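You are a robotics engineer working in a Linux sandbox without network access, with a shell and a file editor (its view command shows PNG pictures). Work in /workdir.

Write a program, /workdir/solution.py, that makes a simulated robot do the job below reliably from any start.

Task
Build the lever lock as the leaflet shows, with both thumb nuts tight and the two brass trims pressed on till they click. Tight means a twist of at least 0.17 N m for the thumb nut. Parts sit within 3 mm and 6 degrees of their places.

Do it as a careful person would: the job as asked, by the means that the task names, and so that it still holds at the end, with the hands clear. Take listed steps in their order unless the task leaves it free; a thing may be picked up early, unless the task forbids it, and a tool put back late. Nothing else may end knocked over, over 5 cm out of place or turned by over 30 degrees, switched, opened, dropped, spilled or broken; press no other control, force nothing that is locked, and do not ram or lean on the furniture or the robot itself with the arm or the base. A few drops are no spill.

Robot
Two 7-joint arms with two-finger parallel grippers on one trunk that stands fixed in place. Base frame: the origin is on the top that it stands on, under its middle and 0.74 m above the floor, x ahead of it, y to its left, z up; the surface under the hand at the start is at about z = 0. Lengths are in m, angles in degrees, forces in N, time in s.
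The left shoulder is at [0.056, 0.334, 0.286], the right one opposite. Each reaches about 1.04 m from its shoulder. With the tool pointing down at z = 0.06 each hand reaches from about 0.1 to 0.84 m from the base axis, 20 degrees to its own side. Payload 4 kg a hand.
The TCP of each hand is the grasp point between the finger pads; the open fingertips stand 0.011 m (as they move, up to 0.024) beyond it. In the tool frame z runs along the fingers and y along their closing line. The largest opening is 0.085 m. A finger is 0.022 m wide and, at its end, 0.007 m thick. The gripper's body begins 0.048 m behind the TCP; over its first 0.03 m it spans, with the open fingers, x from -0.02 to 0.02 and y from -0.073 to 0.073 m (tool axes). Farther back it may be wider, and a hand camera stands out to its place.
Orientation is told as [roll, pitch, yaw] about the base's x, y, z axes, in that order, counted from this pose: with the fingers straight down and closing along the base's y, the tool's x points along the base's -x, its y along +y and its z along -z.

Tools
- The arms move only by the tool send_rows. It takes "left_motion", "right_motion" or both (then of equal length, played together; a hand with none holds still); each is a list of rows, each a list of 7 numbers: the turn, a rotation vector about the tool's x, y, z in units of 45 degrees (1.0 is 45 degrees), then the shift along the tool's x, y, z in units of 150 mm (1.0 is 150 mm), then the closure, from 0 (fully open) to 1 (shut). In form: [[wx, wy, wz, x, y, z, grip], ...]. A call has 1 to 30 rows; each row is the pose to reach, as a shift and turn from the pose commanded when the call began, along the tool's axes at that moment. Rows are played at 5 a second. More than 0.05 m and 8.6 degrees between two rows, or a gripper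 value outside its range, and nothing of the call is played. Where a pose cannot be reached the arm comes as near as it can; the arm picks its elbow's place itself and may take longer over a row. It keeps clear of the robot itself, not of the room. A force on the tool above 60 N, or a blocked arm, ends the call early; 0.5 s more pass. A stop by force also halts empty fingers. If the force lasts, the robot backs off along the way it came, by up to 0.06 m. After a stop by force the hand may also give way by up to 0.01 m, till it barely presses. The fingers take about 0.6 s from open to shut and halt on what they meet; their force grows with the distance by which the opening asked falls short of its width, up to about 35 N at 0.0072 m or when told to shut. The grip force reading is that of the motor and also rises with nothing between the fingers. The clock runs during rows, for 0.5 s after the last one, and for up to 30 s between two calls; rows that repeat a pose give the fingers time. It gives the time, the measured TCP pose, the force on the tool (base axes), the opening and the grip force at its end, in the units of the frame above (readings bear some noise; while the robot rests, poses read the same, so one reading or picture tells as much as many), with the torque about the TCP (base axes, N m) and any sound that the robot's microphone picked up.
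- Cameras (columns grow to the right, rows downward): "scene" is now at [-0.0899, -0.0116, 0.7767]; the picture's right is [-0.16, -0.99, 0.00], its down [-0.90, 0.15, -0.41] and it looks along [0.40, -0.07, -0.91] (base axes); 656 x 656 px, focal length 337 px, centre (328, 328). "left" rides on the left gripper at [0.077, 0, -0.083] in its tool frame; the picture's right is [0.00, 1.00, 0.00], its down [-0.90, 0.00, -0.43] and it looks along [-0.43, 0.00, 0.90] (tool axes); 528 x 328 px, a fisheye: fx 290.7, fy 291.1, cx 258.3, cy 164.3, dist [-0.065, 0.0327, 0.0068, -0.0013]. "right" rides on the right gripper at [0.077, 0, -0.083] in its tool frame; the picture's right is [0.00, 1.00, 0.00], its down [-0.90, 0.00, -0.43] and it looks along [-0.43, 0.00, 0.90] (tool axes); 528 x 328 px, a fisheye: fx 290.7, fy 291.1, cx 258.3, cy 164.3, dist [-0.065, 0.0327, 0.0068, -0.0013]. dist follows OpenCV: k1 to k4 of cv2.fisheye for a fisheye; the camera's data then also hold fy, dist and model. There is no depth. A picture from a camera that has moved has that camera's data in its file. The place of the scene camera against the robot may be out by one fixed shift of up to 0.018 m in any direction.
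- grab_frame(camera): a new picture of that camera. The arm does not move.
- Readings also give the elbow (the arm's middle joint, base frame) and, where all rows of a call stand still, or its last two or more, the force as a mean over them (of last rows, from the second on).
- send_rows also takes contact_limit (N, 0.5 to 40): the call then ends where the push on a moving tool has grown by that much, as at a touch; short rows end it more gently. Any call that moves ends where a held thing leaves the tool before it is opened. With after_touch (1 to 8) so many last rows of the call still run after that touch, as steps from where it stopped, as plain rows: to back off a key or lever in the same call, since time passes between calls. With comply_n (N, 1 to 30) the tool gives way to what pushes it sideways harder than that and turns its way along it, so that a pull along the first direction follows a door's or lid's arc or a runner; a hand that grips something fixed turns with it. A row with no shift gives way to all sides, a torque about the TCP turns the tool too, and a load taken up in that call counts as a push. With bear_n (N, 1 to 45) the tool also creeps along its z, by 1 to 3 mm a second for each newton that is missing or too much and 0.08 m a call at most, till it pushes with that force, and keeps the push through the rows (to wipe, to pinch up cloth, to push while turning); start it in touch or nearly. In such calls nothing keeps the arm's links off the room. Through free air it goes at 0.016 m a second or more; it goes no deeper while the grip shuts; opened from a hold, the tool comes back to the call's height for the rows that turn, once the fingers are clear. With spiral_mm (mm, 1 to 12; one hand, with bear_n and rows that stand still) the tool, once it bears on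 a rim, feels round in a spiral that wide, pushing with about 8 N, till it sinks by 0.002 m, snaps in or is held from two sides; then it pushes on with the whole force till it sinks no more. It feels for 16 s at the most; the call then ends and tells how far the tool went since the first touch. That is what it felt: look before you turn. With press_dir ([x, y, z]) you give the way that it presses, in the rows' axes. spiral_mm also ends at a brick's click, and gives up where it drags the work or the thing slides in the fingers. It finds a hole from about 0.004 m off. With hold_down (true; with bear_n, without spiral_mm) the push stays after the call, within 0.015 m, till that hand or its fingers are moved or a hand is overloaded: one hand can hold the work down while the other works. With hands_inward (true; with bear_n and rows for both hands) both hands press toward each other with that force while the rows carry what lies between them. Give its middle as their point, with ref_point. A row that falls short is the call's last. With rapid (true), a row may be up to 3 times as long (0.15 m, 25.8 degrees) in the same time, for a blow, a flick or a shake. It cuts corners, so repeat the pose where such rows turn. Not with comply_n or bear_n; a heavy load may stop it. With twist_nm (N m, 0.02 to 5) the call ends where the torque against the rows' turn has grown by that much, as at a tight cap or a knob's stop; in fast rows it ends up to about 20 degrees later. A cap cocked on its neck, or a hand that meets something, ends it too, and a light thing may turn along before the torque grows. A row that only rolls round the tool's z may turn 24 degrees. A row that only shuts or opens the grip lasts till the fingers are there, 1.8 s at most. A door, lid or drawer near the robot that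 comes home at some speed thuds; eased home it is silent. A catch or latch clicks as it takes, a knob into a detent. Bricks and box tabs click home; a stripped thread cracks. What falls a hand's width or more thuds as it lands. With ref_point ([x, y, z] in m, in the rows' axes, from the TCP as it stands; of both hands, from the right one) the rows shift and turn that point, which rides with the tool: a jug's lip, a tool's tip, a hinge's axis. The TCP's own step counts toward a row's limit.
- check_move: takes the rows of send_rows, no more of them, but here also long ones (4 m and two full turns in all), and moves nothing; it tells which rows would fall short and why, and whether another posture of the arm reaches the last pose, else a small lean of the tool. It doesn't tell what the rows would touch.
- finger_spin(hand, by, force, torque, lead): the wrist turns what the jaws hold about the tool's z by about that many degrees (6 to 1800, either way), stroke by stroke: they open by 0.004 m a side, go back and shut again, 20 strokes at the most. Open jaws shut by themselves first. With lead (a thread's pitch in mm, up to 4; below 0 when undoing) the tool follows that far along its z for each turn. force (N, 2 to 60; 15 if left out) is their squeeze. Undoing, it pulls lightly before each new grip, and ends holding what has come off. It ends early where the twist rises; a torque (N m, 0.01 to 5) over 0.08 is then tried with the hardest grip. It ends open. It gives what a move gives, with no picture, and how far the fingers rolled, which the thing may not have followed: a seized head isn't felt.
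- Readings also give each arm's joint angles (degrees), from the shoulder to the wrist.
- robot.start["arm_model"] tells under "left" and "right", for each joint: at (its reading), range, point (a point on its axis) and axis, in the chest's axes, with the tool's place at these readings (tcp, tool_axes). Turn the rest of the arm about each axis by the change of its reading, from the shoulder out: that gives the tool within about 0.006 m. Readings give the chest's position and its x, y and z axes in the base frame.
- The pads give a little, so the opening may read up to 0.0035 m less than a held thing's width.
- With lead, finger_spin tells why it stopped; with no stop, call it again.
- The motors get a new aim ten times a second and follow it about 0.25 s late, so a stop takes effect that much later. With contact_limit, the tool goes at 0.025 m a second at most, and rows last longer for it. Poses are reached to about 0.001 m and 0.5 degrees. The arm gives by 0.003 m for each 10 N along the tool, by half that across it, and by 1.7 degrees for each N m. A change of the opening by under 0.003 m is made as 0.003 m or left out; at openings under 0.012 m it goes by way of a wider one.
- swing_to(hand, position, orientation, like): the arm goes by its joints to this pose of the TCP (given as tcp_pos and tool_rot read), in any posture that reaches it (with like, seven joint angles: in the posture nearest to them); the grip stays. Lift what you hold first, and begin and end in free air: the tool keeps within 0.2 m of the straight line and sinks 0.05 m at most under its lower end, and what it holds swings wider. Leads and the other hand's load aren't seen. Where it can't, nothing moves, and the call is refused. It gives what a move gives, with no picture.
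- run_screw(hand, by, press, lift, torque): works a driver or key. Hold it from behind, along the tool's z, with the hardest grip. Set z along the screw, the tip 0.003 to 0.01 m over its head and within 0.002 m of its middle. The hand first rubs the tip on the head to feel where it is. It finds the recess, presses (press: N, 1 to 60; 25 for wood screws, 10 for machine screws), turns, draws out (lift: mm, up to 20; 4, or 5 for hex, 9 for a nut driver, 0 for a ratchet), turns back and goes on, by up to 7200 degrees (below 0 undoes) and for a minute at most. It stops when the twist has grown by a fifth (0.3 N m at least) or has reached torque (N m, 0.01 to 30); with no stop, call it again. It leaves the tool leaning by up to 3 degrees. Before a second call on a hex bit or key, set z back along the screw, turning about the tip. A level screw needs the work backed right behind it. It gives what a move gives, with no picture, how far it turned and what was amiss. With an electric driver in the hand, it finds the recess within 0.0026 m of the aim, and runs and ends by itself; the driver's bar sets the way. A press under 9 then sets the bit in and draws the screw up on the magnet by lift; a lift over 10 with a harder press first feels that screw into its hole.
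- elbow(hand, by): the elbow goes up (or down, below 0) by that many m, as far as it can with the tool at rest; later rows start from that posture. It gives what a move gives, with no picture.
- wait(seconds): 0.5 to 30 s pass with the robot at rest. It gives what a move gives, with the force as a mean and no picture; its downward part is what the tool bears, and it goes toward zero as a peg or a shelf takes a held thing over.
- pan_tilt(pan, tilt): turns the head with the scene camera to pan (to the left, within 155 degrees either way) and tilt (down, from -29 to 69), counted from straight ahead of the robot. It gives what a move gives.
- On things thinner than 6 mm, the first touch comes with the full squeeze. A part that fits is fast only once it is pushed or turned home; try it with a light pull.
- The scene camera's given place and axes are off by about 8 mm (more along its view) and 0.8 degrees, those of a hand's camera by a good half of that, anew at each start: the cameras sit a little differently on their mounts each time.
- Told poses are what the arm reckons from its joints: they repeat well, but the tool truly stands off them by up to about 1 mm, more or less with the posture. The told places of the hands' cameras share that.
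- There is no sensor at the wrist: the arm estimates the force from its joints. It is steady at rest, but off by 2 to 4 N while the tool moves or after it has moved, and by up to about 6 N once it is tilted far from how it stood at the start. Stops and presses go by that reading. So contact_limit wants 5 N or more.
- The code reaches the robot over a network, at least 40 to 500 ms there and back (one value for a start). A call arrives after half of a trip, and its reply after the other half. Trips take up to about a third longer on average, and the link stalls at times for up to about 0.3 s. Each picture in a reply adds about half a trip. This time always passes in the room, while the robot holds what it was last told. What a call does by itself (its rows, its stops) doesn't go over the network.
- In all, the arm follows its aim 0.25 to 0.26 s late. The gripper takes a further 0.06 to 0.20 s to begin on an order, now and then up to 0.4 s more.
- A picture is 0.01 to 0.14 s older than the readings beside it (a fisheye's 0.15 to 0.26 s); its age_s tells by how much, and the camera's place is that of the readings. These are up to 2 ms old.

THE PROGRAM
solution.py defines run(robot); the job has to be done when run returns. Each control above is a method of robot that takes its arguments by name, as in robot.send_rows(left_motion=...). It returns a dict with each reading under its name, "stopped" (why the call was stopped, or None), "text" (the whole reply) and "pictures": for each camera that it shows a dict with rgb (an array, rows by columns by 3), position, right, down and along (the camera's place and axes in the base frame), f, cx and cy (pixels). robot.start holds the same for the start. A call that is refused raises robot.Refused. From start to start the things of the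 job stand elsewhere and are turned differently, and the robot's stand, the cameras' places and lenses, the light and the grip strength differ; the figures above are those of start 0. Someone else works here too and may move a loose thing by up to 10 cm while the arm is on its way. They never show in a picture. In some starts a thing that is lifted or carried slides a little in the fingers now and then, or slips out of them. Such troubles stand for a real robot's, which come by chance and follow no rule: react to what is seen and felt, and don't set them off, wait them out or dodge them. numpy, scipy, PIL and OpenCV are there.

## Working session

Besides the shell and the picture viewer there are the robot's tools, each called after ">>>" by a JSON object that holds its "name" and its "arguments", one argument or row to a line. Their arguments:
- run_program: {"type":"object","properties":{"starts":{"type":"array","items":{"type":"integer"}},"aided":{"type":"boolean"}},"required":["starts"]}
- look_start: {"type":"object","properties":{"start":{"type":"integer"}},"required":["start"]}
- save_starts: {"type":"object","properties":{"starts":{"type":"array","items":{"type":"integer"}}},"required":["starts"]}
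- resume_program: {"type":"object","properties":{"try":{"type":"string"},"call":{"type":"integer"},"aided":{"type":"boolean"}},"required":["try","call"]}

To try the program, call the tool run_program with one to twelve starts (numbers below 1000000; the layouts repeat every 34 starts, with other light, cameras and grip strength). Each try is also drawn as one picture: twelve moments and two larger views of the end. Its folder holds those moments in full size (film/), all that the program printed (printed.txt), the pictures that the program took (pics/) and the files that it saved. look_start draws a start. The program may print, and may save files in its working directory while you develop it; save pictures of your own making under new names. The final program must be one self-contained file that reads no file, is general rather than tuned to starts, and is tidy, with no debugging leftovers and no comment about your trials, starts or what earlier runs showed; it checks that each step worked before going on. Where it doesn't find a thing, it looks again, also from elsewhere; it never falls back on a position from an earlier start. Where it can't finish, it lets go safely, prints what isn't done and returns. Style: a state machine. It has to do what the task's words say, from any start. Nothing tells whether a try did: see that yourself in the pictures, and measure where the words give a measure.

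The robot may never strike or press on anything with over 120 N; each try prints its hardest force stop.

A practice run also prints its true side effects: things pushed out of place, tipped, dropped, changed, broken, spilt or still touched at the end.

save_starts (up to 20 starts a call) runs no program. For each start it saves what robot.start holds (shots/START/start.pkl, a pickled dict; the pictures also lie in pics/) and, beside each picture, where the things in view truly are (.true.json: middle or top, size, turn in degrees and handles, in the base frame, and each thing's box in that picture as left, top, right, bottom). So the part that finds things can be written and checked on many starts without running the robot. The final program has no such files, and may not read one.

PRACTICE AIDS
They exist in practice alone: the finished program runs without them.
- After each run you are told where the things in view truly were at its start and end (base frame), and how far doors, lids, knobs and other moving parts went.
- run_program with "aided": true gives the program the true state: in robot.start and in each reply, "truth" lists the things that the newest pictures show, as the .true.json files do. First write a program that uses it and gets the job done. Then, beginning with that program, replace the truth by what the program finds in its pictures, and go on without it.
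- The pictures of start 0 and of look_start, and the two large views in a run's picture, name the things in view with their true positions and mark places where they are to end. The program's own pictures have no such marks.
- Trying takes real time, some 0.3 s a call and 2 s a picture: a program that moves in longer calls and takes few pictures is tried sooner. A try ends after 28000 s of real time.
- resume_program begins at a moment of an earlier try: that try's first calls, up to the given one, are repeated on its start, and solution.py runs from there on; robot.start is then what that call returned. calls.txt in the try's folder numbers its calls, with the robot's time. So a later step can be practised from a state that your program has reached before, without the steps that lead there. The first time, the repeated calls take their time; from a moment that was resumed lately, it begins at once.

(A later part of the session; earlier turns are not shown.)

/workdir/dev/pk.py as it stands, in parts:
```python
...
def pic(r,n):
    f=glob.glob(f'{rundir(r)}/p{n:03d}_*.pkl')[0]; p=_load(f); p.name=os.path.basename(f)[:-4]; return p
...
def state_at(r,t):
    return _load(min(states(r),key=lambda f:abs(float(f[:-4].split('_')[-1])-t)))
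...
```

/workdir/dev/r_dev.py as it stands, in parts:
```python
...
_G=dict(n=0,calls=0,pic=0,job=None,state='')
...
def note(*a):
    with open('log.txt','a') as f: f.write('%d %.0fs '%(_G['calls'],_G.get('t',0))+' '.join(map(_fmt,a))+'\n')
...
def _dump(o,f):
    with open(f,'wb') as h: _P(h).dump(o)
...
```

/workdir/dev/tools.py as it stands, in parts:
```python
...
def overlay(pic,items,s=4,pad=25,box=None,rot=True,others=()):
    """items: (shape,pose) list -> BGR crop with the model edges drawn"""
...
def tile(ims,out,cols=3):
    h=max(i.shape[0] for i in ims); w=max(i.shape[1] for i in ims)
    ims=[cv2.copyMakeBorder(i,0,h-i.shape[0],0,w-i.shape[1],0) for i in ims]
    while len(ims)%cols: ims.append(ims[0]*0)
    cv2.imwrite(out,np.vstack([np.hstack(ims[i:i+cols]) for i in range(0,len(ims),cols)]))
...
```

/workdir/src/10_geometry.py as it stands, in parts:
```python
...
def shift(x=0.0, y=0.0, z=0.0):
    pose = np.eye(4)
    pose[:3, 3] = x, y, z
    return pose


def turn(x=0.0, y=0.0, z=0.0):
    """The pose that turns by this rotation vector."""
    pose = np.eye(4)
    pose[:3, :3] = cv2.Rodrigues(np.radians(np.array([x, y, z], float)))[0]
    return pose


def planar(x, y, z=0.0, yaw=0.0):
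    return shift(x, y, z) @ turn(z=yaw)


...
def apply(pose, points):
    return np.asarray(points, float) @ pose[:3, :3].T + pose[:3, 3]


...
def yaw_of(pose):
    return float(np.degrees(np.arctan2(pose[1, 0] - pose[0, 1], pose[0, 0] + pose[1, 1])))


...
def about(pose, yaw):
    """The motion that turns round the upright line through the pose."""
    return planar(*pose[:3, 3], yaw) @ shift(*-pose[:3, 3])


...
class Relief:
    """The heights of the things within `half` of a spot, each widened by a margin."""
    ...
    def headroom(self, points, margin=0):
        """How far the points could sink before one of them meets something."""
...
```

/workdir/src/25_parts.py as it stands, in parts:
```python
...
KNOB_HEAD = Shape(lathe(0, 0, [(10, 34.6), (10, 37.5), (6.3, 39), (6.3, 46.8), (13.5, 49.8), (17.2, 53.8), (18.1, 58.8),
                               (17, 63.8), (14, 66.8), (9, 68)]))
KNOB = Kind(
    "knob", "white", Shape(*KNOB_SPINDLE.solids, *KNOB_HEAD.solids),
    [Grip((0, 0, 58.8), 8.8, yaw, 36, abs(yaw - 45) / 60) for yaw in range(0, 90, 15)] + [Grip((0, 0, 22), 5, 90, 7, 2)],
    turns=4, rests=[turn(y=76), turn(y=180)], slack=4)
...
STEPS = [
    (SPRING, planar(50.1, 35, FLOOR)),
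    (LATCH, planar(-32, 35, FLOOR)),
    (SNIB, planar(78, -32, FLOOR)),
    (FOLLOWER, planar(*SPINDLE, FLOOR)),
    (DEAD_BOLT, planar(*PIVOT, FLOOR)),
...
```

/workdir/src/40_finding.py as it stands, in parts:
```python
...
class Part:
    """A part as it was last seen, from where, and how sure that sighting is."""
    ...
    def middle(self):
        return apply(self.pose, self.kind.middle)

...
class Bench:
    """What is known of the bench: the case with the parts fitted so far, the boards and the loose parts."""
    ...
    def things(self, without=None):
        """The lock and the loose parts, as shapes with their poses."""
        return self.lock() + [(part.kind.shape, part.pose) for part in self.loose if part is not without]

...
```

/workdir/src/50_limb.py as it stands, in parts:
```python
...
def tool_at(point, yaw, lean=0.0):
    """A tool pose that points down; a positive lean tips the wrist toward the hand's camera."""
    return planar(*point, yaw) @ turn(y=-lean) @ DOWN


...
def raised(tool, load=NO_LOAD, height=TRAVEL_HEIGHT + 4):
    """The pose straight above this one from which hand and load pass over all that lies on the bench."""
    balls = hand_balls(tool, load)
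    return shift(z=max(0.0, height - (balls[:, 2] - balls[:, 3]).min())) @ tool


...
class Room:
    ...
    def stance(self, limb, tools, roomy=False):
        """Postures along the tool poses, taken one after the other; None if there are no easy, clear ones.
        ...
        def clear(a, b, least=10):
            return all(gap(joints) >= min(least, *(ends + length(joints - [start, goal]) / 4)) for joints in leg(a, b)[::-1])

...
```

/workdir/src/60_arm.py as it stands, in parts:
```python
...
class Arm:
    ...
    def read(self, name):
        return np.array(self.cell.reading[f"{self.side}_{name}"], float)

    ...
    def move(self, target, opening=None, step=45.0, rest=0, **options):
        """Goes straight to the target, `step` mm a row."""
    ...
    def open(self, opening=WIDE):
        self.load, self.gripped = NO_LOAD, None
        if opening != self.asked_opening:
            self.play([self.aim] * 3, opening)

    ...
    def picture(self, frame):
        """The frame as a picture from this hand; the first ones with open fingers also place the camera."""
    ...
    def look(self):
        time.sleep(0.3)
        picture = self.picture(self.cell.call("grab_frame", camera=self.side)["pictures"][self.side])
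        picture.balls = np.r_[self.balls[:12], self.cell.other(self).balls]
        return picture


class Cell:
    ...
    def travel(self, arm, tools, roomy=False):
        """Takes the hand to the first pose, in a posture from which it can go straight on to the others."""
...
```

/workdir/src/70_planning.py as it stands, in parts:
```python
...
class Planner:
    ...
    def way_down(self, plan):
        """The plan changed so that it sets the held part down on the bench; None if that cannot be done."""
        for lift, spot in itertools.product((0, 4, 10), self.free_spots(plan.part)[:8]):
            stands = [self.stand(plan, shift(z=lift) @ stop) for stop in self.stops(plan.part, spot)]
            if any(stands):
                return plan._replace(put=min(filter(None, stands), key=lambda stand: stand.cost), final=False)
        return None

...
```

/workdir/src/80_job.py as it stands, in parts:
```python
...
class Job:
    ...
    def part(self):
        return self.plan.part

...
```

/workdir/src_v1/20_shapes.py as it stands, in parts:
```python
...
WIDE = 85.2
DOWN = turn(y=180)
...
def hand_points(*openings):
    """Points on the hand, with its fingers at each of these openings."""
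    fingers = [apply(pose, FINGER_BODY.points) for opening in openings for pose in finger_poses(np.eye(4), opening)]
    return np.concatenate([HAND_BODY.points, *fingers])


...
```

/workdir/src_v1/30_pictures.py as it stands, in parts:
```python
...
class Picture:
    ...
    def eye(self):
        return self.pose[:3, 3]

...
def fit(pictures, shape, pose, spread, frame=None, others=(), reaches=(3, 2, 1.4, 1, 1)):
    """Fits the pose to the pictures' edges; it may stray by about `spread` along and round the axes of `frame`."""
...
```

```bash
cd /workdir; cat src/50_limb.py; cat dev/r_dev.py; cat dev/pk.py; cat l.sh build.sh
```

```text
# ----------------------------------------------------------------------------------------------
# The arms' kinematics, and routes that keep clear of the workplace and the robot
# ----------------------------------------------------------------------------------------------

class Trouble(Exception):
    """A step did not go as planned."""


class NoWay(Trouble):
    """No safe motion was found; nothing has been touched."""


class Slipped(Trouble):
    """The part is no longer between the fingers."""


class Stuck(Exception):
    """The job cannot be finished."""


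def tool_at(point, yaw, lean=0.0):
    """A tool pose that points down; a positive lean tips the wrist toward the hand's camera."""
    return planar(*point, yaw) @ turn(y=-lean) @ DOWN


def between(start, end, share):
    pose = start @ turn(*rotation_vector(inverse(start) @ end) * share)
    pose[:3, 3] = start[:3, 3] + (end[:3, 3] - start[:3, 3]) * share
    return pose


def zyz(rotation, flipped):
    """Three angles about z, y and z again; `flipped` picks the set whose middle angle is negative."""
    r, sign = rotation, -1 if flipped else 1
    return np.degrees([np.arctan2(sign * r[1, 2], sign * r[0, 2]), sign * np.arccos(np.clip(r[2, 2], -1, 1)),
                       np.arctan2(sign * r[2, 1], -sign * r[2, 0])])


class Limb:
    """One arm's joints, from the model that the robot tells."""

    def __init__(self, model, chest):
        self.points, self.axes = (np.array(model["point"]) + chest) * 1000, unit(np.array(model["axis"]))
        self.at, self.limit = np.array(model["at"]), np.array(model["range"])[:, 1]
        self.tool = shift(*(np.array(model["tcp"]) + chest) * 1000)
        self.tool[:3, :3] = Rotation.from_matrix(np.array(model["tool_axes"]).T).as_matrix()
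        sign = -np.sign(self.axes[0, 2])
        self.signs = np.array([-sign, 1, sign, 1, sign, 1, sign])
        self.shoulder = np.r_[self.points[0, :2], self.points[1, 2]]
        self.upper = abs((self.points[3] - self.points[1]) @ self.axes[2])
        self.fore = abs((self.points[5] - self.points[3]) @ self.axes[4])
        self.hand = abs((self.tool[:3, 3] - self.points[5]) @ self.axes[6])

    def frames(self, joints):
        """Each joint's point and axis, and the tool's pose."""
        motion, points, axes = np.eye(4), [], []
        for point, axis, angle in zip(self.points, self.axes, joints - self.at):
            points.append(apply(motion, point))
            axes.append(motion[:3, :3] @ axis)
            step = turn(*axis * angle)
            step[:3, 3] = point - step[:3, :3] @ point
            motion = motion @ step
        return np.array(points), np.array(axes), motion @ self.tool

    def bearing(self, point):
        return float(np.degrees(np.arctan2(*(point[:2] - self.shoulder[:2])[::-1])))

    def bend(self, tool):
        """The elbow's angle for this tool pose; 0 or 180 where it is out of reach."""
        span = length(tool[:3, 3] - self.hand * tool[:3, 2] - self.shoulder)
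        cosine = (span ** 2 - self.upper ** 2 - self.fore ** 2) / (2 * self.upper * self.fore)
        return float(np.degrees(np.arccos(np.clip(cosine, -1, 1))))

    def sketch(self, tool, swivel=0.0, flipped=False):
        """Rough joint angles for the pose, with the elbow swung aside by `swivel` from straight up."""
        bend = self.bend(tool)
        way = unit(tool[:3, 3] - self.hand * tool[:3, 2] - self.shoulder)
        up = turn(*way * swivel)[:3, :3] @ unit(UP - way * way[2])
        rise = np.arctan2(self.fore * np.sin(np.radians(bend)), self.upper + self.fore * np.cos(np.radians(bend)))
        z, y = np.cos(rise) * way + np.sin(rise) * up, np.cross(up, way)
        upper = np.c_[np.cross(y, z), y, z]
        shoulder = min(zyz(upper, False), zyz(upper, True), key=lambda angles: abs(angles[2]))
        wrist = zyz((upper @ turn(y=bend)[:3, :3]).T @ (tool @ turn(z=180))[:3, :3], flipped)
        return np.r_[shoulder, bend, wrist] * self.signs

    def solve(self, joints, tool):
        """The joint angles next to the given ones that reach the pose."""
        for _ in range(3):
            points, axes, now = self.frames(joints)
            slopes = np.r_[np.radians(np.cross(axes, now[:3, 3] - points)).T, 5 * axes.T]
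            error = np.r_[tool[:3, 3] - now[:3, 3], 5 * rotation_vector(tool @ inverse(now))]
            joints = joints + slopes.T @ np.linalg.solve(slopes @ slopes.T + 0.01 * np.eye(6), error)
        return joints

    def within(self, joints):
        return bool(np.all(np.abs(joints) <= self.limit - 1) and joints[3] >= 10)

    def easy(self, joints):
        """Whether the posture keeps away from the joints' ends and from a straight elbow or wrist."""
        within = np.all(np.abs(joints) <= self.limit - (10, 5, 10, 2.5, 10, 5, 12))
        return bool(within and joints[3] >= 22 and abs(joints[5]) >= 14)


# Balls (x, y, z, radius) round the hand, in the tool's axes; the last five stand for the wide open fingers.
HAND_BALLS = np.array([(0, 0, -260, 48), (0, 0, -210, 45), (0, 0, -160, 43), (0, 0, -115, 42),
                       (58, 22, -155, 30), (58, -22, -155, 30), (80, 0, -100, 22), (-42, 0, -102, 26),
                       (0, 50, -75, 26), (0, -50, -75, 26), (0, 48, -15, 30), (0, -48, -15, 30), (0, 0, 0, 26)])
TRAVEL_HEIGHT, CARRY_HEIGHT = 110, 30
LEAFLET_FOOT, LEAFLET_SLOPE, LEAFLET_TOP, WALL = 242, np.radians(30), 262, 440


def hand_balls(tool, load=NO_LOAD):
    balls = np.r_[HAND_BALLS, load]
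    return np.c_[apply(tool, balls[:, :3]), balls[:, 3]]


def arm_balls(limb, joints, load=NO_LOAD):
    """Balls round the upper arm (the first seven), the forearm (the next five), the hand and its load."""
    points, _, tool = limb.frames(joints)
    return np.r_[np.c_[np.linspace(points[1], points[3], 7), np.full(7, 58)],
                 np.c_[np.linspace(points[3], points[5], 6)[1:], np.full(5, 54)], hand_balls(tool, load)]


def ball_gap(first, second):
    return float((cdist(first[:, :3], second[:, :3]) - first[:, 3:] - second[:, 3]).min())


def raised(tool, load=NO_LOAD, height=TRAVEL_HEIGHT + 4):
    """The pose straight above this one from which hand and load pass over all that lies on the bench."""
    balls = hand_balls(tool, load)
    return shift(z=max(0.0, height - (balls[:, 2] - balls[:, 3]).min())) @ tool


def corner(*gaps):
    """The distance from a corner, given the distances from its faces."""
    return length(np.maximum(np.stack(gaps, -1), 0)) + np.minimum(np.max(gaps, 0), 0)


class Room:
    """What stands round the case (wall, leaflets, the neighbours' kits) and the robot's fixed parts."""

    def __init__(self, case, limbs):
        self.back = inverse(case)
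        self.posts = [((0, 0), 24, 900), ((0, 0), 49, 45), ((0, 0), 36, 100), *((limb.shoulder[:2], 50, 335) for limb in limbs)]

    def workplace(self, points):
        """Each point's distance from the workplace's fixed things."""
        x, y, z = np.moveaxis(apply(self.back, points), -1, 0)
        before = (LEAFLET_FOOT - y) * np.cos(LEAFLET_SLOPE) + z * np.sin(LEAFLET_SLOPE)
        beside = np.min([np.abs(x - 2) - 218, 425 - x, x + 620], 0)
        leaflets = corner(np.maximum(before, z - LEAFLET_TOP), beside)
        return np.min([WALL - y, leaflets, corner(410 - x, z - 50), corner(x + 560, z - 130)], 0)

    def robot(self, points):
        """Each point's distance from the arms' feet and from the trunk with its plate and leaning mast."""
        x, y, z = np.moveaxis(points, -1, 0)
        plate = corner(np.abs(x + 19) - 92, np.abs(y) - 27, np.abs(z - 100) - 7)
        mast = corner(np.hypot(x + 0.28 * (z - 106), y) - 22, 100 - z)
        return np.min([plate, mast, *(corner(length(points[..., :2] - place) - radius, z - top)
                                      for place, radius, top in self.posts)], 0)

    def clearance(self, points):
        """The least distance of these points from the room and the robot's fixed parts as they rise."""
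        points = points + np.array([0, 50, 100])[:, None, None] * UP
        return min(self.workplace(points).min(), self.robot(points).min() - 3)

    def in_sight(self, eye, points, balls):
        """Which points are hidden from the eye neither by the room nor by the robot."""
        rays = np.linspace(points, eye, 30)[1:-5]
        gaps = [self.robot(rays), self.workplace(rays), *(length(rays - ball[:3]) - ball[3] for ball in balls)]
        return np.min(gaps, (0, 1)) > 0

    def gap(self, balls):
        """An arm's least distance from the room, the robot's fixed parts and itself."""
        centres, radii = balls[:, :3], balls[:, 3]
        return min((self.workplace(centres) - radii).min(), (self.robot(centres[3:]) - radii[3:]).min(),
                   ball_gap(balls[:5], balls[12:]))

    def stance(self, limb, tools, roomy=False):
        """Postures along the tool poses, taken one after the other; None if there are no easy, clear ones.

        If `roomy`, there must be space to spare, even for wide open fingers."""
        gap, balls = (20, slice(None)) if roomy else (4, slice(-5))
        for flipped, swivel in itertools.product((False, True), (0, 12, -12, 25, -25, 40, -40)):
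            if not all(limb.easy(limb.sketch(tool, swivel, flipped)) for tool in (tools[-1], tools[0])):
                continue
            path = [limb.solve(limb.sketch(tools[0], swivel, flipped), tools[0])]
            for start, end in zip(tools, tools[1:]):
                path += [limb.solve(path[-1], between(start, end, 0.5))]
                path += [limb.solve(path[-1], end)]
            if all(limb.easy(joints) and self.gap(arm_balls(limb, joints)[balls]) >= gap for joints in path):
                return path
        return None

    def route(self, limb, start, goal, load=NO_LOAD, other=None, effort=2500):
        """Postures to swing through from start to goal, and the balls swept; None if there is no way."""
        def gap(joints):
            balls = arm_balls(limb, joints, load)
            return min(self.gap(balls), np.inf if other is None else ball_gap(balls, other) - 20,
                       (balls[:, 2] - balls[:, 3]).min() - TRAVEL_HEIGHT + 20)

        def leg(a, b):
            return np.linspace(a, b, int(np.abs(b - a).max() / 5) + 3)

        def clear(a, b, least=10):
            return all(gap(joints) >= min(least, *(ends + length(joints - [start, goal]) / 4)) for joints in leg(a, b)[::-1])

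        ends = np.array([gap(start), gap(goal)]) - 2
        plain = (way for way in self._detours(limb, start, goal, (200, 340, 480)) if all(clear(*ab, 15) for ab in zip(way, way[1:])))
        way = next(plain, None) or self._explore(limb, start, goal, clear, effort)
        if way is None:
            return None
        return ([joints for ab in zip(way, way[1:]) for joints in self._hops(limb, *ab)],
                np.concatenate([arm_balls(limb, joints, load) for ab in zip(way, way[1:]) for joints in leg(*ab)]))

    @staticmethod
    def _explore(limb, start, goal, clear, effort):
        """A way of clear legs, found by growing a tree of postures from each end; None if the trees do not meet."""
        random, trees = np.random.default_rng(), ([[start]], [[goal]])
        for count in range(effort):
            point = limb.shoulder + apply(turn(z=random.uniform(0, 360)), random.uniform((80, 0, -130), (480, 0, 280)))
            aim = limb.sketch(tool_at(point, *random.uniform((0, -30), (360, 30))), random.uniform(-50, 50), count % 5 == 0)
            branch = min(trees[count % 2], key=lambda branch: length(branch[-1] - aim))
            step = branch[-1] + (aim - branch[-1]) * min(1, random.uniform(15, 90) / length(aim - branch[-1]))
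            if limb.within(step) and clear(branch[-1], step):
                trees[count % 2].append([*branch, step])
                rest = min(trees[1 - count % 2], key=lambda branch: length(branch[-1] - step))
                if clear(rest[-1], step):
                    left, way = [*branch, step, *rest[::-1]][::-1 if count % 2 else 1], [start]
                    while len(left) > 1:
                        left = left[next((k for k in range(len(left) - 1, 1, -1) if clear(left[0], left[k])), 1):]
                        way.append(left[0])
                    return way
        return None

    def skim(self, limb, start, goal, load, points, relief):
        """Postures a short way apart that take these points of hand and load just over the relief, from above the
        start to above the goal, and the balls swept; None if there is no such way."""
        def gap(joints):
            return min(self.gap(arm_balls(limb, joints, load)[:-len(load) - 5]),
                       8 + self.clearance(apply(limb.frames(joints)[2], points[::9])))

        ends = [gap(joints) - 2 for joints in (start, goal)]
        steepest = max(180 - tilt_of(limb.frames(joints)[2]) for joints in (start, goal)) + 12
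        for way in self._detours(limb, start, goal, (90,)):
            legs = [np.linspace(a, b, 4 * int(self._stride(limb, a, b) / 45 + 1) + 1)[1:] for a, b in zip(way, way[1:])]
            path = np.concatenate([[start], *legs])
            tools = np.array([limb.frames(joints)[2] for joints in path])
            if max(180 - tilt_of(tool) for tool in tools) > steepest:
                continue
            swept = points @ tools[:, :3, :3].transpose(0, 2, 1) + tools[:, None, :3, 3]
            heights = tools[:, 2, 3] + np.maximum(CARRY_HEIGHT - swept[..., 2].min(1), 10 - relief.headroom(swept, 12))
            stops = [limb.solve(path[k], shift(z=heights[max(k - 4, 0):k + 5].max() - tools[k, 2, 3]) @ tools[k])
                     for k in range(0, len(path), 4)]
            if all(limb.within(joints) and gap(joints) >= min(15, *np.add(ends, length(joints - [stops[0], stops[-1]]) / 3))
                   for joints in stops):
                return stops, np.concatenate([arm_balls(limb, joints, load) for joints in stops])
        return None

    @staticmethod
    def _stride(limb, start, goal):
        """About how many mm the hand and its load travel in a swing."""
        tools = [limb.frames(joints)[2] for joints in np.linspace(start, goal, 5)]
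        return sum(apart(a, b) @ (1, 1.3) for a, b in zip(tools, tools[1:]))

    @staticmethod
    def tucked(limb, joints, radius, height):
        """The posture with the hand upright at this radius and height, facing the way that these joints do."""
        bearing = np.radians(limb.bearing(limb.frames(joints)[0][5]))
        point = [*limb.shoulder[:2] + radius * np.array([np.cos(bearing), np.sin(bearing)]), height]
        return np.r_[limb.sketch(tool_at(point, 0))[:6], joints[6]]

    def _detours(self, limb, start, goal, heights):
        """Sequences of postures from start to goal, the shortest first."""
        ways = [[start, goal]]
        radii = [length(limb.frames(joints)[0][5, :2] - limb.shoulder[:2]) for joints in (start, goal)]
        for radius, height in itertools.product((None, 420, 300, 220, 170, 130), heights):
            a, b = (self.tucked(limb, joints, radius or min(own, 620), height) for joints, own in zip((start, goal), radii))
            ways += [start, (a + b) / 2, goal], [start, a, goal], [start, b, goal], [start, a, b, goal]
        return sorted((way for way in ways if all(map(limb.within, way[1:-1]))),
                      key=lambda way: np.abs(np.diff(way, axis=0)).max(1).sum())

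    def _hops(self, limb, start, goal):
        """Splits a swing until the tool keeps near the straight line and hardly tilts in each part."""
        middle = (start + goal) / 2
        a, b, c = (limb.frames(joints)[2][:3, 3] for joints in (start, middle, goal))
        if length(b - (a + c) / 2) < 120 and b[2] > min(a[2], c[2]) - 25:
            return [goal]
        return self._hops(limb, start, middle) + self._hops(limb, middle, goal)


# ---- development harness ----
import pickle, glob, os, json, traceback
np.set_printoptions(precision=2,suppress=True,linewidth=200)
_G=dict(n=0,calls=0,pic=0,job=None,state='')
_KINDS={K.name:K for K in [s[0] for s in STEPS]+BOARDS}
def _fmt(a):
    if isinstance(a,(float,np.floating)): return '%.2f'%a
    if isinstance(a,np.ndarray): return '['+' '.join('%.2f'%x for x in a.ravel())+']'
    return str(a)
def note(*a):
    with open('log.txt','a') as f: f.write('%d %.0fs '%(_G['calls'],_G.get('t',0))+' '.join(map(_fmt,a))+'\n')
def show(pic,items,s=3):
    im=cv2.resize(np.ascontiguousarray(pic.rgb[:,:,::-1]),None,fx=s,fy=s,interpolation=cv2.INTER_CUBIC)
    for k,(sh,T) in enumerate(items):
        idx,_=pic.visible(sh,T,[o for o in items if o[0] is not sh])
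        for q in pic.project(apply(T,sh.points[idx]))*s+(s-1)/2:
            cv2.circle(im,tuple(np.round(q*16).astype(int)),9,[(0,255,0),(255,0,255),(0,0,255),(255,255,0)][k%4],-1,cv2.LINE_AA,4)
    cv2.imwrite('o%03d_%s.jpg'%(_G['pic'],_G['state']),cv2.rotate(im,cv2.ROTATE_180),[1,88])
class _P(pickle.Pickler):
    def persistent_id(self,o):
        if isinstance(o,Kind): return ('K',o.name)
        if o is _G['robot']: return ('R',)
        if isinstance(o,type) and globals().get(o.__name__) is o and o.__module__==Job.__module__: return ('T',o.__name__)
        if isinstance(o,Shape):
            for k,v in globals().items():
                if v is o: return ('T',k)
            for k,v in _KINDS.items():
                if v.shape is o: return ('S',k)
    def reducer_override(self,o):
        if isinstance(o,Picture):
            d={k:v for k,v in vars(o).items() if k in('camera','tool','opening','fingers','rgb','focal','centre','fisheye','told','pose','balls')}
            d['tints']={}
            return object.__new__,(Picture,),d
        return NotImplemented
class _U(pickle.Unpickler):
    def persistent_load(self,p):
        return _KINDS[p[1]] if p[0]=='K' else _G['robot'] if p[0]=='R' else _KINDS[p[1]].shape if p[0]=='S' else globals()[p[1]]
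Picture.image=functools.cached_property(lambda s:s.rgb.astype(np.float32)); Picture.image.__set_name__(Picture,'image')
def _dump(o,f):
    with open(f,'wb') as h: _P(h).dump(o)
def _load(f):
    with open(f,'rb') as h: return _U(h).load()
_call=Cell.call
def _logged(self,name,**k):
    try: r=_call(self,name,**k)
    except NoWay as e: note('REFUSED',name,e,{a:np.round(b,3).tolist() if a!='hand' else b for a,b in k.items() if 'motion' not in a}); raise
    finally: _G['calls']+=1
    _G['t']=r.get('time_s',_G.get('t',0)); _G['last']=r
    extra=[l for l in r.get('text','').split('\n') if not l.startswith(('left','right','time_s','chest','head pan','taken','stopped','strokes','fingers rolled'))]
    if r.get('stopped') and 'as much as was asked' not in r['stopped'] or extra: note('!!',name,r.get('stopped'),extra)
    with open('text.txt','a') as f: f.write('#%d %s %s\n%s\n'%(_G['calls'],name,{a:b for a,b in k.items() if 'motion' not in a},r.get('text','')))
    return r
Cell.call=_logged
_play=Arm.play
def _played(self,poses,*a,**k):
    r=_play(self,poses,*a,**k)
    with open('aims.txt','a') as f: f.write(json.dumps([_G['calls'],self.side,bool(r),poses[-1].tolist(),self.tool.tolist(),self.joints.tolist(),self.read('ft_force').tolist()])+'\n')
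    return r
Arm.play=_played
_look=Arm.look
def _saved(self):
    p=_look(self); _G['pic']+=1; _dump(p,'p%03d_%s.pkl'%(_G['pic'],_G['state'])); return p
Arm.look=_saved
def _key(r): return '%.4f_%.4f_%.1f'%(sum(r['left_tcp_pos']),sum(r['right_tcp_pos']),r['time_s'])
def _hook(job,state):
    _G['state']=state.__name__; _G['job']=job
    if _G.get('last') and job.bench:
        keep=job.cell.reading; job.cell.reading={k:v for k,v in keep.items() if k not in('pictures','truth')}
        os.makedirs('st',exist_ok=True); f='st/%s.pkl'%_key(keep)
        if not os.path.exists(f): _dump((job,state.__name__,_G['calls'],_G['pic']),f)
        job.cell.reading=keep
    note('>>',state.__name__,len(job.bench.fitted) if job.bench else '')
def _wrap(name):
    f=getattr(Job,name)
    @functools.wraps(f)
    def g(self,*a):
        if _G.get('depth'): return f(self,*a)
        _hook(self,g); t0=time.process_time(); _G['depth']=1
        try:
            if STOP(self,name): return None
            return f(self,*a)
        except (Trouble,Stuck) as e: note('TROUBLE',name,e); raise
        finally:
            _G['depth']=0
            if time.process_time()-t0>8: note('cpu',time.process_time()-t0)
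    setattr(Job,name,g)
def STOP(job,name): return False
_run=run
def run(robot):
    _G['robot']=robot
    for n in STATES: _wrap(n)
    try:
        if robot.start['time_s']>0.5:
            num=lambda k:np.array(list(map(float,k.split('_'))))*(100,100,1)
            f=min(sorted(glob.glob('/workdir/runs/*_%s/st/*.pkl'%os.getcwd().split('_')[-1]),reverse=True),key=lambda f:round(length(num(os.path.basename(f)[:-4])-num(_key(robot.start))),1))
            note('key',_key(robot.start))
            job,name,_G['calls'],_G['pic']=_load(f); job.cell.reading=robot.start; note('resumed',f)
            job.run(RESUME(job,name))
        else: _run(robot)
    except Exception: note(traceback.format_exc()); print(traceback.format_exc()[-600:])
def RESUME(job,name): return getattr(job,name)
STATES='find_case survey seek choose approach grasp carry align insert screw press release inspect note_done recover set_down give_up finish'.split()
"""tools + loaders for the harness' pickles"""
exec(open('/workdir/dev/tools.py').read())
_n,_s=note,show
exec(open('/workdir/dev/r_dev.py').read())
note,show=_n,_s
_G['robot']=object()
def rundir(r): return sorted(glob.glob(f'/workdir/runs/{r}*'))[-1]
def pic(r,n):
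    f=glob.glob(f'{rundir(r)}/p{n:03d}_*.pkl')[0]; p=_load(f); p.name=os.path.basename(f)[:-4]; return p
def states(r):
    """call number -> (job, state name, calls, pics)"""
    out=[]
    for f in glob.glob(f'{rundir(r)}/st/*.pkl'): out.append((float(f[:-4].split('_')[-1]),f))
    return [f for _,f in sorted(out)]
def state_at(r,t):
    return _load(min(states(r),key=lambda f:abs(float(f[:-4].split('_')[-1])-t)))
def raw(p,s=2,box=None):
    return overlay(p,[],s=s,box=box or [0,0,528,328])
#!/bin/bash
# l.sh RUN_START [from pattern] [n lines] : condensed log
d=$(ls -d /workdir/runs/${1%_*}*_start${1#*_} | tail -1)
grep -v -e '>>' -e '~stroke' -e ' cpu ' $d/log.txt | awk '/ scan /{n++; if(n>3) next} !/ scan /{n=0} {print}' | grep -m1 -A${3:-400} -e "${2:-.}" | cut -c1-${W:-170}
#!/bin/bash
# build.sh [extra dev file] : concatenates src into solution.py
cat /workdir/src/[1-8]*.py "$@" > /workdir/solution.py
python -c "import ast,sys; ast.parse(open('/workdir/solution.py').read())" && wc -l /workdir/solution.py
```

```bash
cd /workdir; cat dev/tools.py | head -70; cat dev/r_drop.py; ls runs/024_start130/*.pkl | tail -6; ls runs/024_start106/*.pkl | tail -4;  ls runs/024_start115/*.pkl | tail -4
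```

```text
import sys, os, glob, pickle, time
sys.path.insert(0,'/workdir/dev')
for _f in sorted(glob.glob('/workdir/src/[1-8]*.py')):
    exec(compile(open(_f).read(),_f,'exec'))
np.set_printoptions(precision=2,suppress=True,linewidth=200)
def load(f,usecam=True):
    p=pickle.load(open(f,'rb'))
    T=np.eye(4); T[:3,:3]=p['R']; T[:3,3]=p['tcp']*1000
    pic=Picture(p,p['hand'],T,p['width']*1000); pic.name=os.path.basename(f)[:-4]
    return pic
def overlay(pic,items,s=4,pad=25,box=None,rot=True,others=()):
    """items: (shape,pose) list -> BGR crop with the model edges drawn"""
    uvs=[]
    for sh,T in items:
        idx,_=pic.visible(sh,T,[o for o in list(items)+list(others) if o[0] is not sh])
        uvs.append(pic.project(apply(T,sh.points[idx])))
    if box is None:
        a=np.concatenate(uvs); c=(a.min(0)+a.max(0))/2 if len(a) else np.array([260,160])
        if np.ndim(pad): h=np.array(pad)
        else: h=(a.max(0)-a.min(0))/2+pad
        box=[*np.round(c-h).astype(int),*(np.round(c-h).astype(int)+np.round(2*h).astype(int))]
    M=np.array([[s,0,-box[0]*s+(s-1)/2],[0,s,-box[1]*s+(s-1)/2]],float)
    im=cv2.warpAffine(np.ascontiguousarray(pic.rgb[:,:,::-1]),M,(int((box[2]-box[0])*s),int((box[3]-box[1])*s)),flags=cv2.INTER_CUBIC)
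    for k,uv in enumerate(uvs):
        for q in uv@M[:,:2].T+M[:,2]:
            cv2.circle(im,tuple(np.round(q*16).astype(int)),10,[(0,255,0),(255,0,255),(0,0,255),(255,255,0)][k%4],-1,cv2.LINE_AA,4)
    if rot: im=cv2.rotate(im,cv2.ROTATE_180)
    cv2.putText(im,getattr(pic,'name',''),(3,14),0,0.5,(0,255,255),1)
    return im
def tile(ims,out,cols=3):
    h=max(i.shape[0] for i in ims); w=max(i.shape[1] for i in ims)
    ims=[cv2.copyMakeBorder(i,0,h-i.shape[0],0,w-i.shape[1],0) for i in ims]
    while len(ims)%cols: ims.append(ims[0]*0)
    cv2.imwrite(out,np.vstack([np.hstack(ims[i:i+cols]) for i in range(0,len(ims),cols)]))
def rectify(pic,T,x0,x1,y0,y1,res=0.1,grid=5):
    u,v=np.meshgrid(np.arange(x0,x1,res),np.arange(y1,y0,-res))
    m=pic.project(apply(T,np.stack([u,v,0*u],-1))).astype(np.float32)
    im=cv2.remap(np.ascontiguousarray(pic.rgb[:,:,::-1]),m[...,0],m[...,1],cv2.INTER_CUBIC)
    if grid:
        for x in range(int(np.ceil(x0/grid)*grid),int(x1)+1,grid):
            for y in range(int(np.ceil(y0/grid)*grid),int(y1)+1,grid):
                cv2.circle(im,(round((x-x0)/res),round((y1-y)/res)),3 if x==0 and y==0 else 1,(0,0,255) if x%10==0 and y%10==0 else (0,255,0),-1)
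            if x%10==0: cv2.putText(im,str(x),(round((x-x0)/res)-8,im.shape[0]-3),0,0.4,(255,255,0),1)
        for y in range(int(np.ceil(y0/10)*10),int(y1)+1,10): cv2.putText(im,str(y),(1,round((y1-y)/res)+4),0,0.4,(255,255,0),1)
    cv2.putText(im,getattr(pic,'name',''),(30,14),0,0.5,(0,255,255),1)
    return im
def mount(x): return shift(77,0,-83)@nudge(x)@shift(-77,0,83)@MOUNT0
MOUNT0=np.eye(4); MOUNT0[:3,:3]=np.array([[0,1,0],[-.9026,0,-.4305],[-.4305,0,.9026]]).T; MOUNT0[:3,3]=[77,0,-83]
def survey(k):
    f=sorted(glob.glob(f'/workdir/runs/*_start{k}/survey.pkl'))[-1]; d=pickle.load(open(f,'rb')); pics=[]
    for q in d['pics']:
        p=Picture.__new__(Picture); p.__dict__.update(q); p.image=p.rgb.astype(np.float32)
        p.balls=NO_LOAD; p.tints={}; p.fingers=[(FINGER,pose) for pose in finger_poses(p.tool,p.opening)]; p.pose=p.tool@d['mounts'][p.camera]; pics.append(p)
    return pics,d['case']
def truth(k):
    import json
    return json.load(open(glob.glob(f'/workdir/shots/{k%34}/pics/*scene.true.json')[0]))['things']
SURVEYS=[0,2,4,33,35,37]+list(range(39,67))
NAMES={'latch bolt':LATCH,'latch spring':SPRING,'latch follower':FOLLOWER,'snib slide':SNIB,'dead bolt':DEAD_BOLT,'key barrel':BARREL,'spacer sleeve':SLEEVE,'clear lock plate':COVER,'spindle knob':KNOB,'lever key':KEY,'thumb nut':NUT,'knob rose':ROUND_TRIM,**{l.name+' plate':l for l in LEVERS}}
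def true_poses(k,things=None):
    out=[]
    for t in things or truth(k):
        if t['name'] not in NAMES: print('unknown',t); continue
        K=NAMES[t['name']]
        out.append((K,planar(*np.array(t['centre'])*1000,t['yaw'])@turn(y=0 if K is SPRING else t["tilt"])@shift(*-K.middle),t['tilt']))
    return out

def room_of(k,C):
    s=pickle.load(open(f'/workdir/shots/{k%34}/start.pkl','rb'))
    return Room(C,[Limb(s['arm_model'][h],np.array(s['chest position'])) for h in ('left','right')])


def _viewing(job):
    arm, cell = job.arm, job.cell
    other = cell.other(arm); s = 1 if arm.side == 'left' else -1
    def facing(p, sign, roll):
        return shift(*p) @ turn(x=-90 * sign) @ turn(z=roll)
    def go(a, tools):
        for t in tools:
            try:
                cell.travel(a, [t]); return True
            except NoWay as e: note('noway', e)
    x = 380
    go(arm, [planar(x, s * 260, 330, yaw) @ DOWN for yaw in (0, 180)])
    if not go(other, [facing((x, -s * 70, 300), s, r) for r in (-90 * s, 90 * s, 0, 180)]): return
    other.open()
    tips = other.aim
    for k, tools in enumerate(([planar(x, s * 70, 350, yaw) @ DOWN for yaw in (0, 180)], [planar(x, s * 70, 350, yaw) @ DOWN for yaw in (90, -90)],
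                               [facing((x, s * 110, 300), -s, r) for r in (90 * s, -90 * s, 0, 180)])):
        if go(arm, tools):
            p = other.look(); _dump((p, arm.tool @ job.plan.held, job.kind.name), 'view_%s_%d.pkl' % (job.kind.name.replace(' ', ''), k))

def _experiment(robot):
    start = int(os.getcwd().split('start')[-1]); rng = np.random.default_rng(start)
    job = Job(robot); _G['job'] = job
    state = job.find_case
    while state != job.choose: state = state()
    bench = job.bench
    view = start in (28,)
    order = ([KEY, NUT, OVAL_TRIM, ROUND_TRIM, FOLLOWER, KNOB] if view else
             [LEVERS[0], KEY, NUT, BARREL, LEVERS[1], FOLLOWER, SNIB, LEVERS[2], OVAL_TRIM, LATCH, SLEEVE, LEVERS[3], KNOB, DEAD_BOLT, ROUND_TRIM, SPRING, LEVERS[4], NUT, COVER])
    places = dict(STEPS); done = []
    for n, kind in enumerate(order):
        Job.step = property(lambda self: (kind, places[kind]))
        job.tries.clear(); job.lost = None
        try:
            state = job.choose
            while state != job.carry: state = state()
            arm = job.arm
            if view: _viewing(job)
            where = 'bench' if view else ('here', 'case', 'bench')[(n + start) % 3] if kind not in LEVERS + [KEY] else ('here', 'case', 'here')[(n + start) % 3]
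            spot = {'here': job.part.middle + np.r_[rng.normal(0, 8, 2), 0], 'bench': job.planner.free_spots(job.part)[0],
                    'case': apply(bench.case, [rng.uniform(-60, 60), rng.uniform(-45, 45), 0])}[where]
            for _ in range(30):
                tool = planar(*spot[:2], 0, rng.uniform(-180, 180) if where != 'here' else 0) @ turn(*rng.normal(0, 14, 2), 0) @ shift(*-job.plan.take.tool[:3, 3]) @ job.plan.take.tool
                tool = raised(tool, arm.load)
                if job.cell.room.stance(arm.limb, [tool]): break
            job.cell.travel(arm, [tool])
            if where != 'case': arm.move(shift(z=-rng.uniform(10, 45)) @ tool, step=15)
            lost = arm.tool @ job.plan.held
            arm.load, arm.gripped = NO_LOAD, None
            arm.play([arm.aim] * 6, arm.opening + 12)
        except Slipped as e:
            note('real slip', e); where = 'slip'; lost = job.arm.tool @ job.plan.held
        except (Trouble, Stuck) as e:
            note('skip', kind.name, e)
            if job.arm.gripped: job.arm.open()
            continue
        bench.loose.remove(job.part); job.arm.rise()
        spots = bench.spots(); pics = []; truths = []
        def look(spots, h, avoid=()):
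            try: p, _ = job.lookout.look(spots, h, avoid, sight=1.9 * h + 30)
            except NoWay as e: note('no look', e); return
            pics.append(p); truths.append(_G['last'].get('truth'))
        look(spots[length((spots - lost[:3, 3])[:, :2]) < 130], 190)
        names = {LATCH: 'latch bolt', SPRING: 'latch spring', FOLLOWER: 'latch follower', SNIB: 'snib slide', SLEEVE: 'spacer sleeve', COVER: 'clear lock plate', KNOB: 'spindle knob', KEY: 'lever key', ROUND_TRIM: 'rose', OVAL_TRIM: 'shield'}
        name = names.get(kind, kind.name)
        things = truths[0]['things'] if isinstance(truths[0], dict) else truths[0]
        cands = [t for t in things or [] if name in t['name']]
        t = min(cands, key=lambda t: length(np.array(t['centre']) * 1000 - lost[:3, 3]), default=None)
        at = np.array(t['centre']) * 1000 if t else np.r_[lost[:2, 3], 20]
        note('drop', kind.name, where, 'from', lost[:3, 3], 'moved', length((at - apply(lost, kind.middle))[:2]), t and (t['centre'], t['yaw'], t['tilt']))
        if length(at[:2]) < 1000 and at[2] > -20:
            for k in range(2): look(at + grid((-25, 0, 25), (-25, 0, 25), 0), 130, [p.eye for p in pics[1:]])
        _dump(dict(pics=pics, truths=truths, true=t, kind=kind, lost=lost, where=where, bench=bench), 'drop%02d.pkl' % n)
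        if t: bench.refuted.clear()

def run(robot):
    _G['robot'] = robot
    try: _experiment(robot)
    except Exception: note(traceback.format_exc()); print(traceback.format_exc()[-900:])
runs/024_start130/p066_approach.pkl
runs/024_start130/p067_align.pkl
runs/024_start130/p068_inspect.pkl
runs/024_start130/p069_approach.pkl
runs/024_start130/p070_align.pkl
runs/024_start130/p071_inspect.pkl
runs/024_start106/p062_inspect.pkl
runs/024_start106/p063_approach.pkl
runs/024_start106/p064_align.pkl
runs/024_start106/p065_inspect.pkl
runs/024_start115/p067_inspect.pkl
runs/024_start115/p068_approach.pkl
runs/024_start115/p069_align.pkl
runs/024_start115/p070_inspect.pkl
```

```bash
cd /workdir; cat > dev/tmp.py <<'E'
exec(open('/workdir/dev/pk.py').read())
ims=[]
for r,n in (('024_start106',63),('024_start115',68),('024_start130',69)):
    for k in (0,1):
        p=pic(r,n+k)
        if k==0:
            job=state_at(r,1e9)[0]
            box=[190,40,330,190]
        ims.append(overlay(p,[],s=4,box=[200,60,320,200]))
tile(ims,'v/a.png',cols=4)
E
OMP_NUM_THREADS=1 python dev/tmp.py
```

```text
(no output)
```

View /workdir/v/a.png

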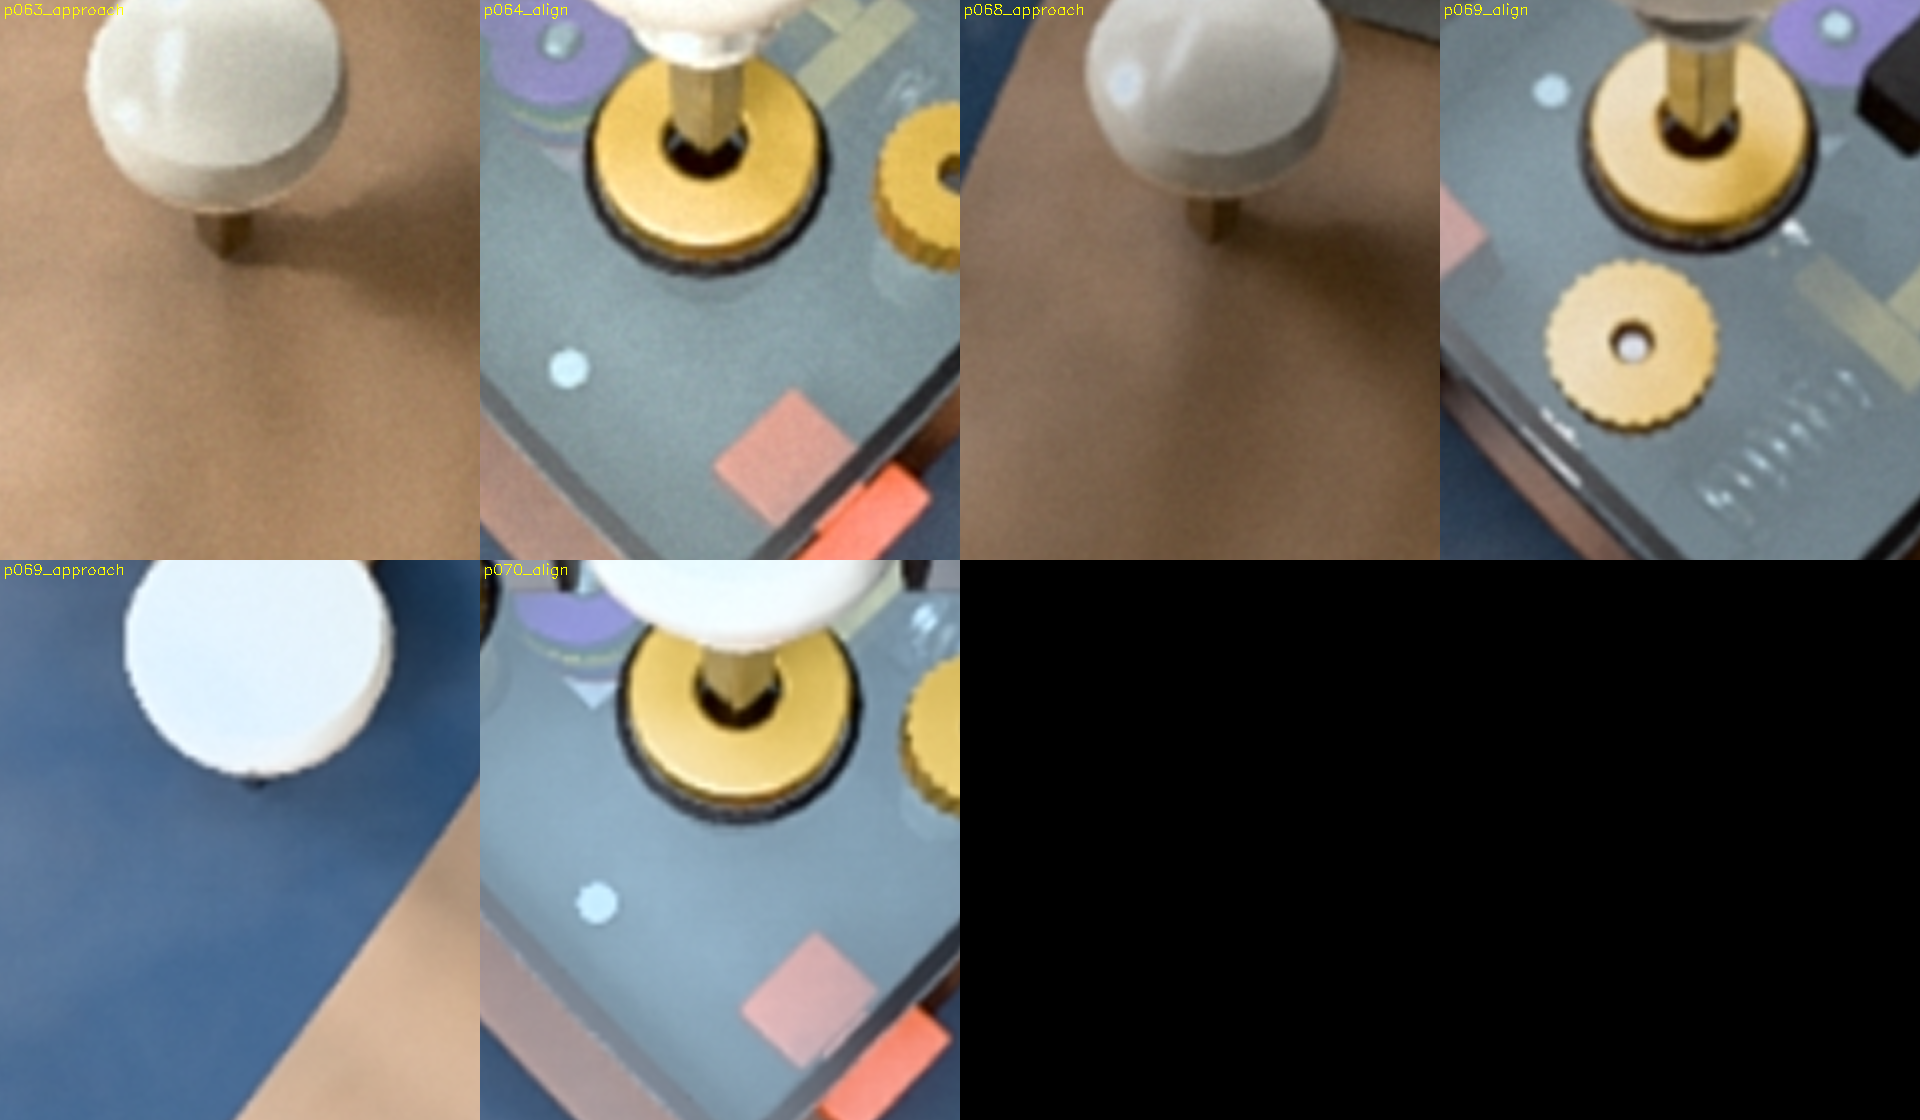

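```bash
cd /workdir; cat > dev/r_knob.py <<'E'


def _true():
    t = _G['last'].get('truth'); things = t['things'] if isinstance(t, dict) else t
    return next((x for x in things or [] if 'spindle knob' in x['name']), None)

def _experiment(robot):
    start = int(os.getcwd().split('start')[-1]); rng = np.random.default_rng(start)
    job = Job(robot); _G['job'] = job
    state = job.find_case
    while state != job.choose: state = state()
    bench = job.bench; places = dict(STEPS); data = []
    Job.step = property(lambda self: (KNOB, places[KNOB]))
    for cycle in range(3):
        job.tries.clear(); job.lost = None
        try:
            state = job.choose
            while state != job.approach: state = state()
            arm = job.arm
            if cycle == 0:
                yaw0 = yaw_of(job.plan.take.tool @ DOWN)
                for k in range(5):
                    tool = planar(*job.part.middle[:2], 0, yaw0 + 22.5 * (k - 2)) @ tool_at((75, 0, 85), 0, 25)
                    try: job.cell.travel(arm, [raised(tool), tool])
                    except NoWay as e: note('no view', e); continue
                    arm.open()
                    if Relief(tool[:3, 3], bench.things()).headroom(apply(tool, hand_points(WIDE)), 6) > 5: arm.move(tool, step=15)
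                    p = arm.look(); data.append(dict(what='bench', cycle=cycle, pic=p, true=_true(), pose=job.part.pose))
            while state != job.carry:
                state = state()
            arm = job.arm; base = arm.aim
            for k, (z, yaw) in enumerate(((0, 0), (40, 0), (60, 40), (60, -40), (60, 0))):
                tool = about(base, yaw) @ shift(z=z) @ base
                if not job.cell.room.stance(arm.limb, [arm.aim, tool]): continue
                arm.move(tool, step=15)
                p = arm.look(); data.append(dict(what='hand', cycle=cycle, pic=p, true=_true(), pose=arm.tool @ job.plan.held))
            _dump(data, 'knob.pkl')
            plan = job.planner.way_down(job.plan)
            job.plan = plan; state = job.carry
            while state != job.choose: state = state()
            job.part.pose = job.part.pose @ turn(z=rng.uniform(-45, 45) if cycle else rng.uniform(-15, 15))
            Bench.recognise = lambda self, picture, kind, point, old=Bench.recognise: old(self, picture, kind, point) if kind is not KNOB else Part(kind, np.eye(4), 0.0)
            Bench.track = lambda self, picture, part, old=Bench.track: old(self, picture, part) if part.kind is not KNOB else Part(KNOB, fit([picture], KNOB_HEAD, part.pose, [3, 3, 0, 0, 0, 0]), 0.8, picture.eye)
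        except (Trouble, Stuck) as e:
            note('skip', e); break
    _dump(data, 'knob.pkl')

def run(robot):
    _G['robot'] = robot
    try: _experiment(robot)
    except Exception: note(traceback.format_exc()); print(traceback.format_exc()[-900:])
E
./build.sh dev/r_dev.py dev/r_knob.py
```

```text
2449 /workdir/solution.py
```

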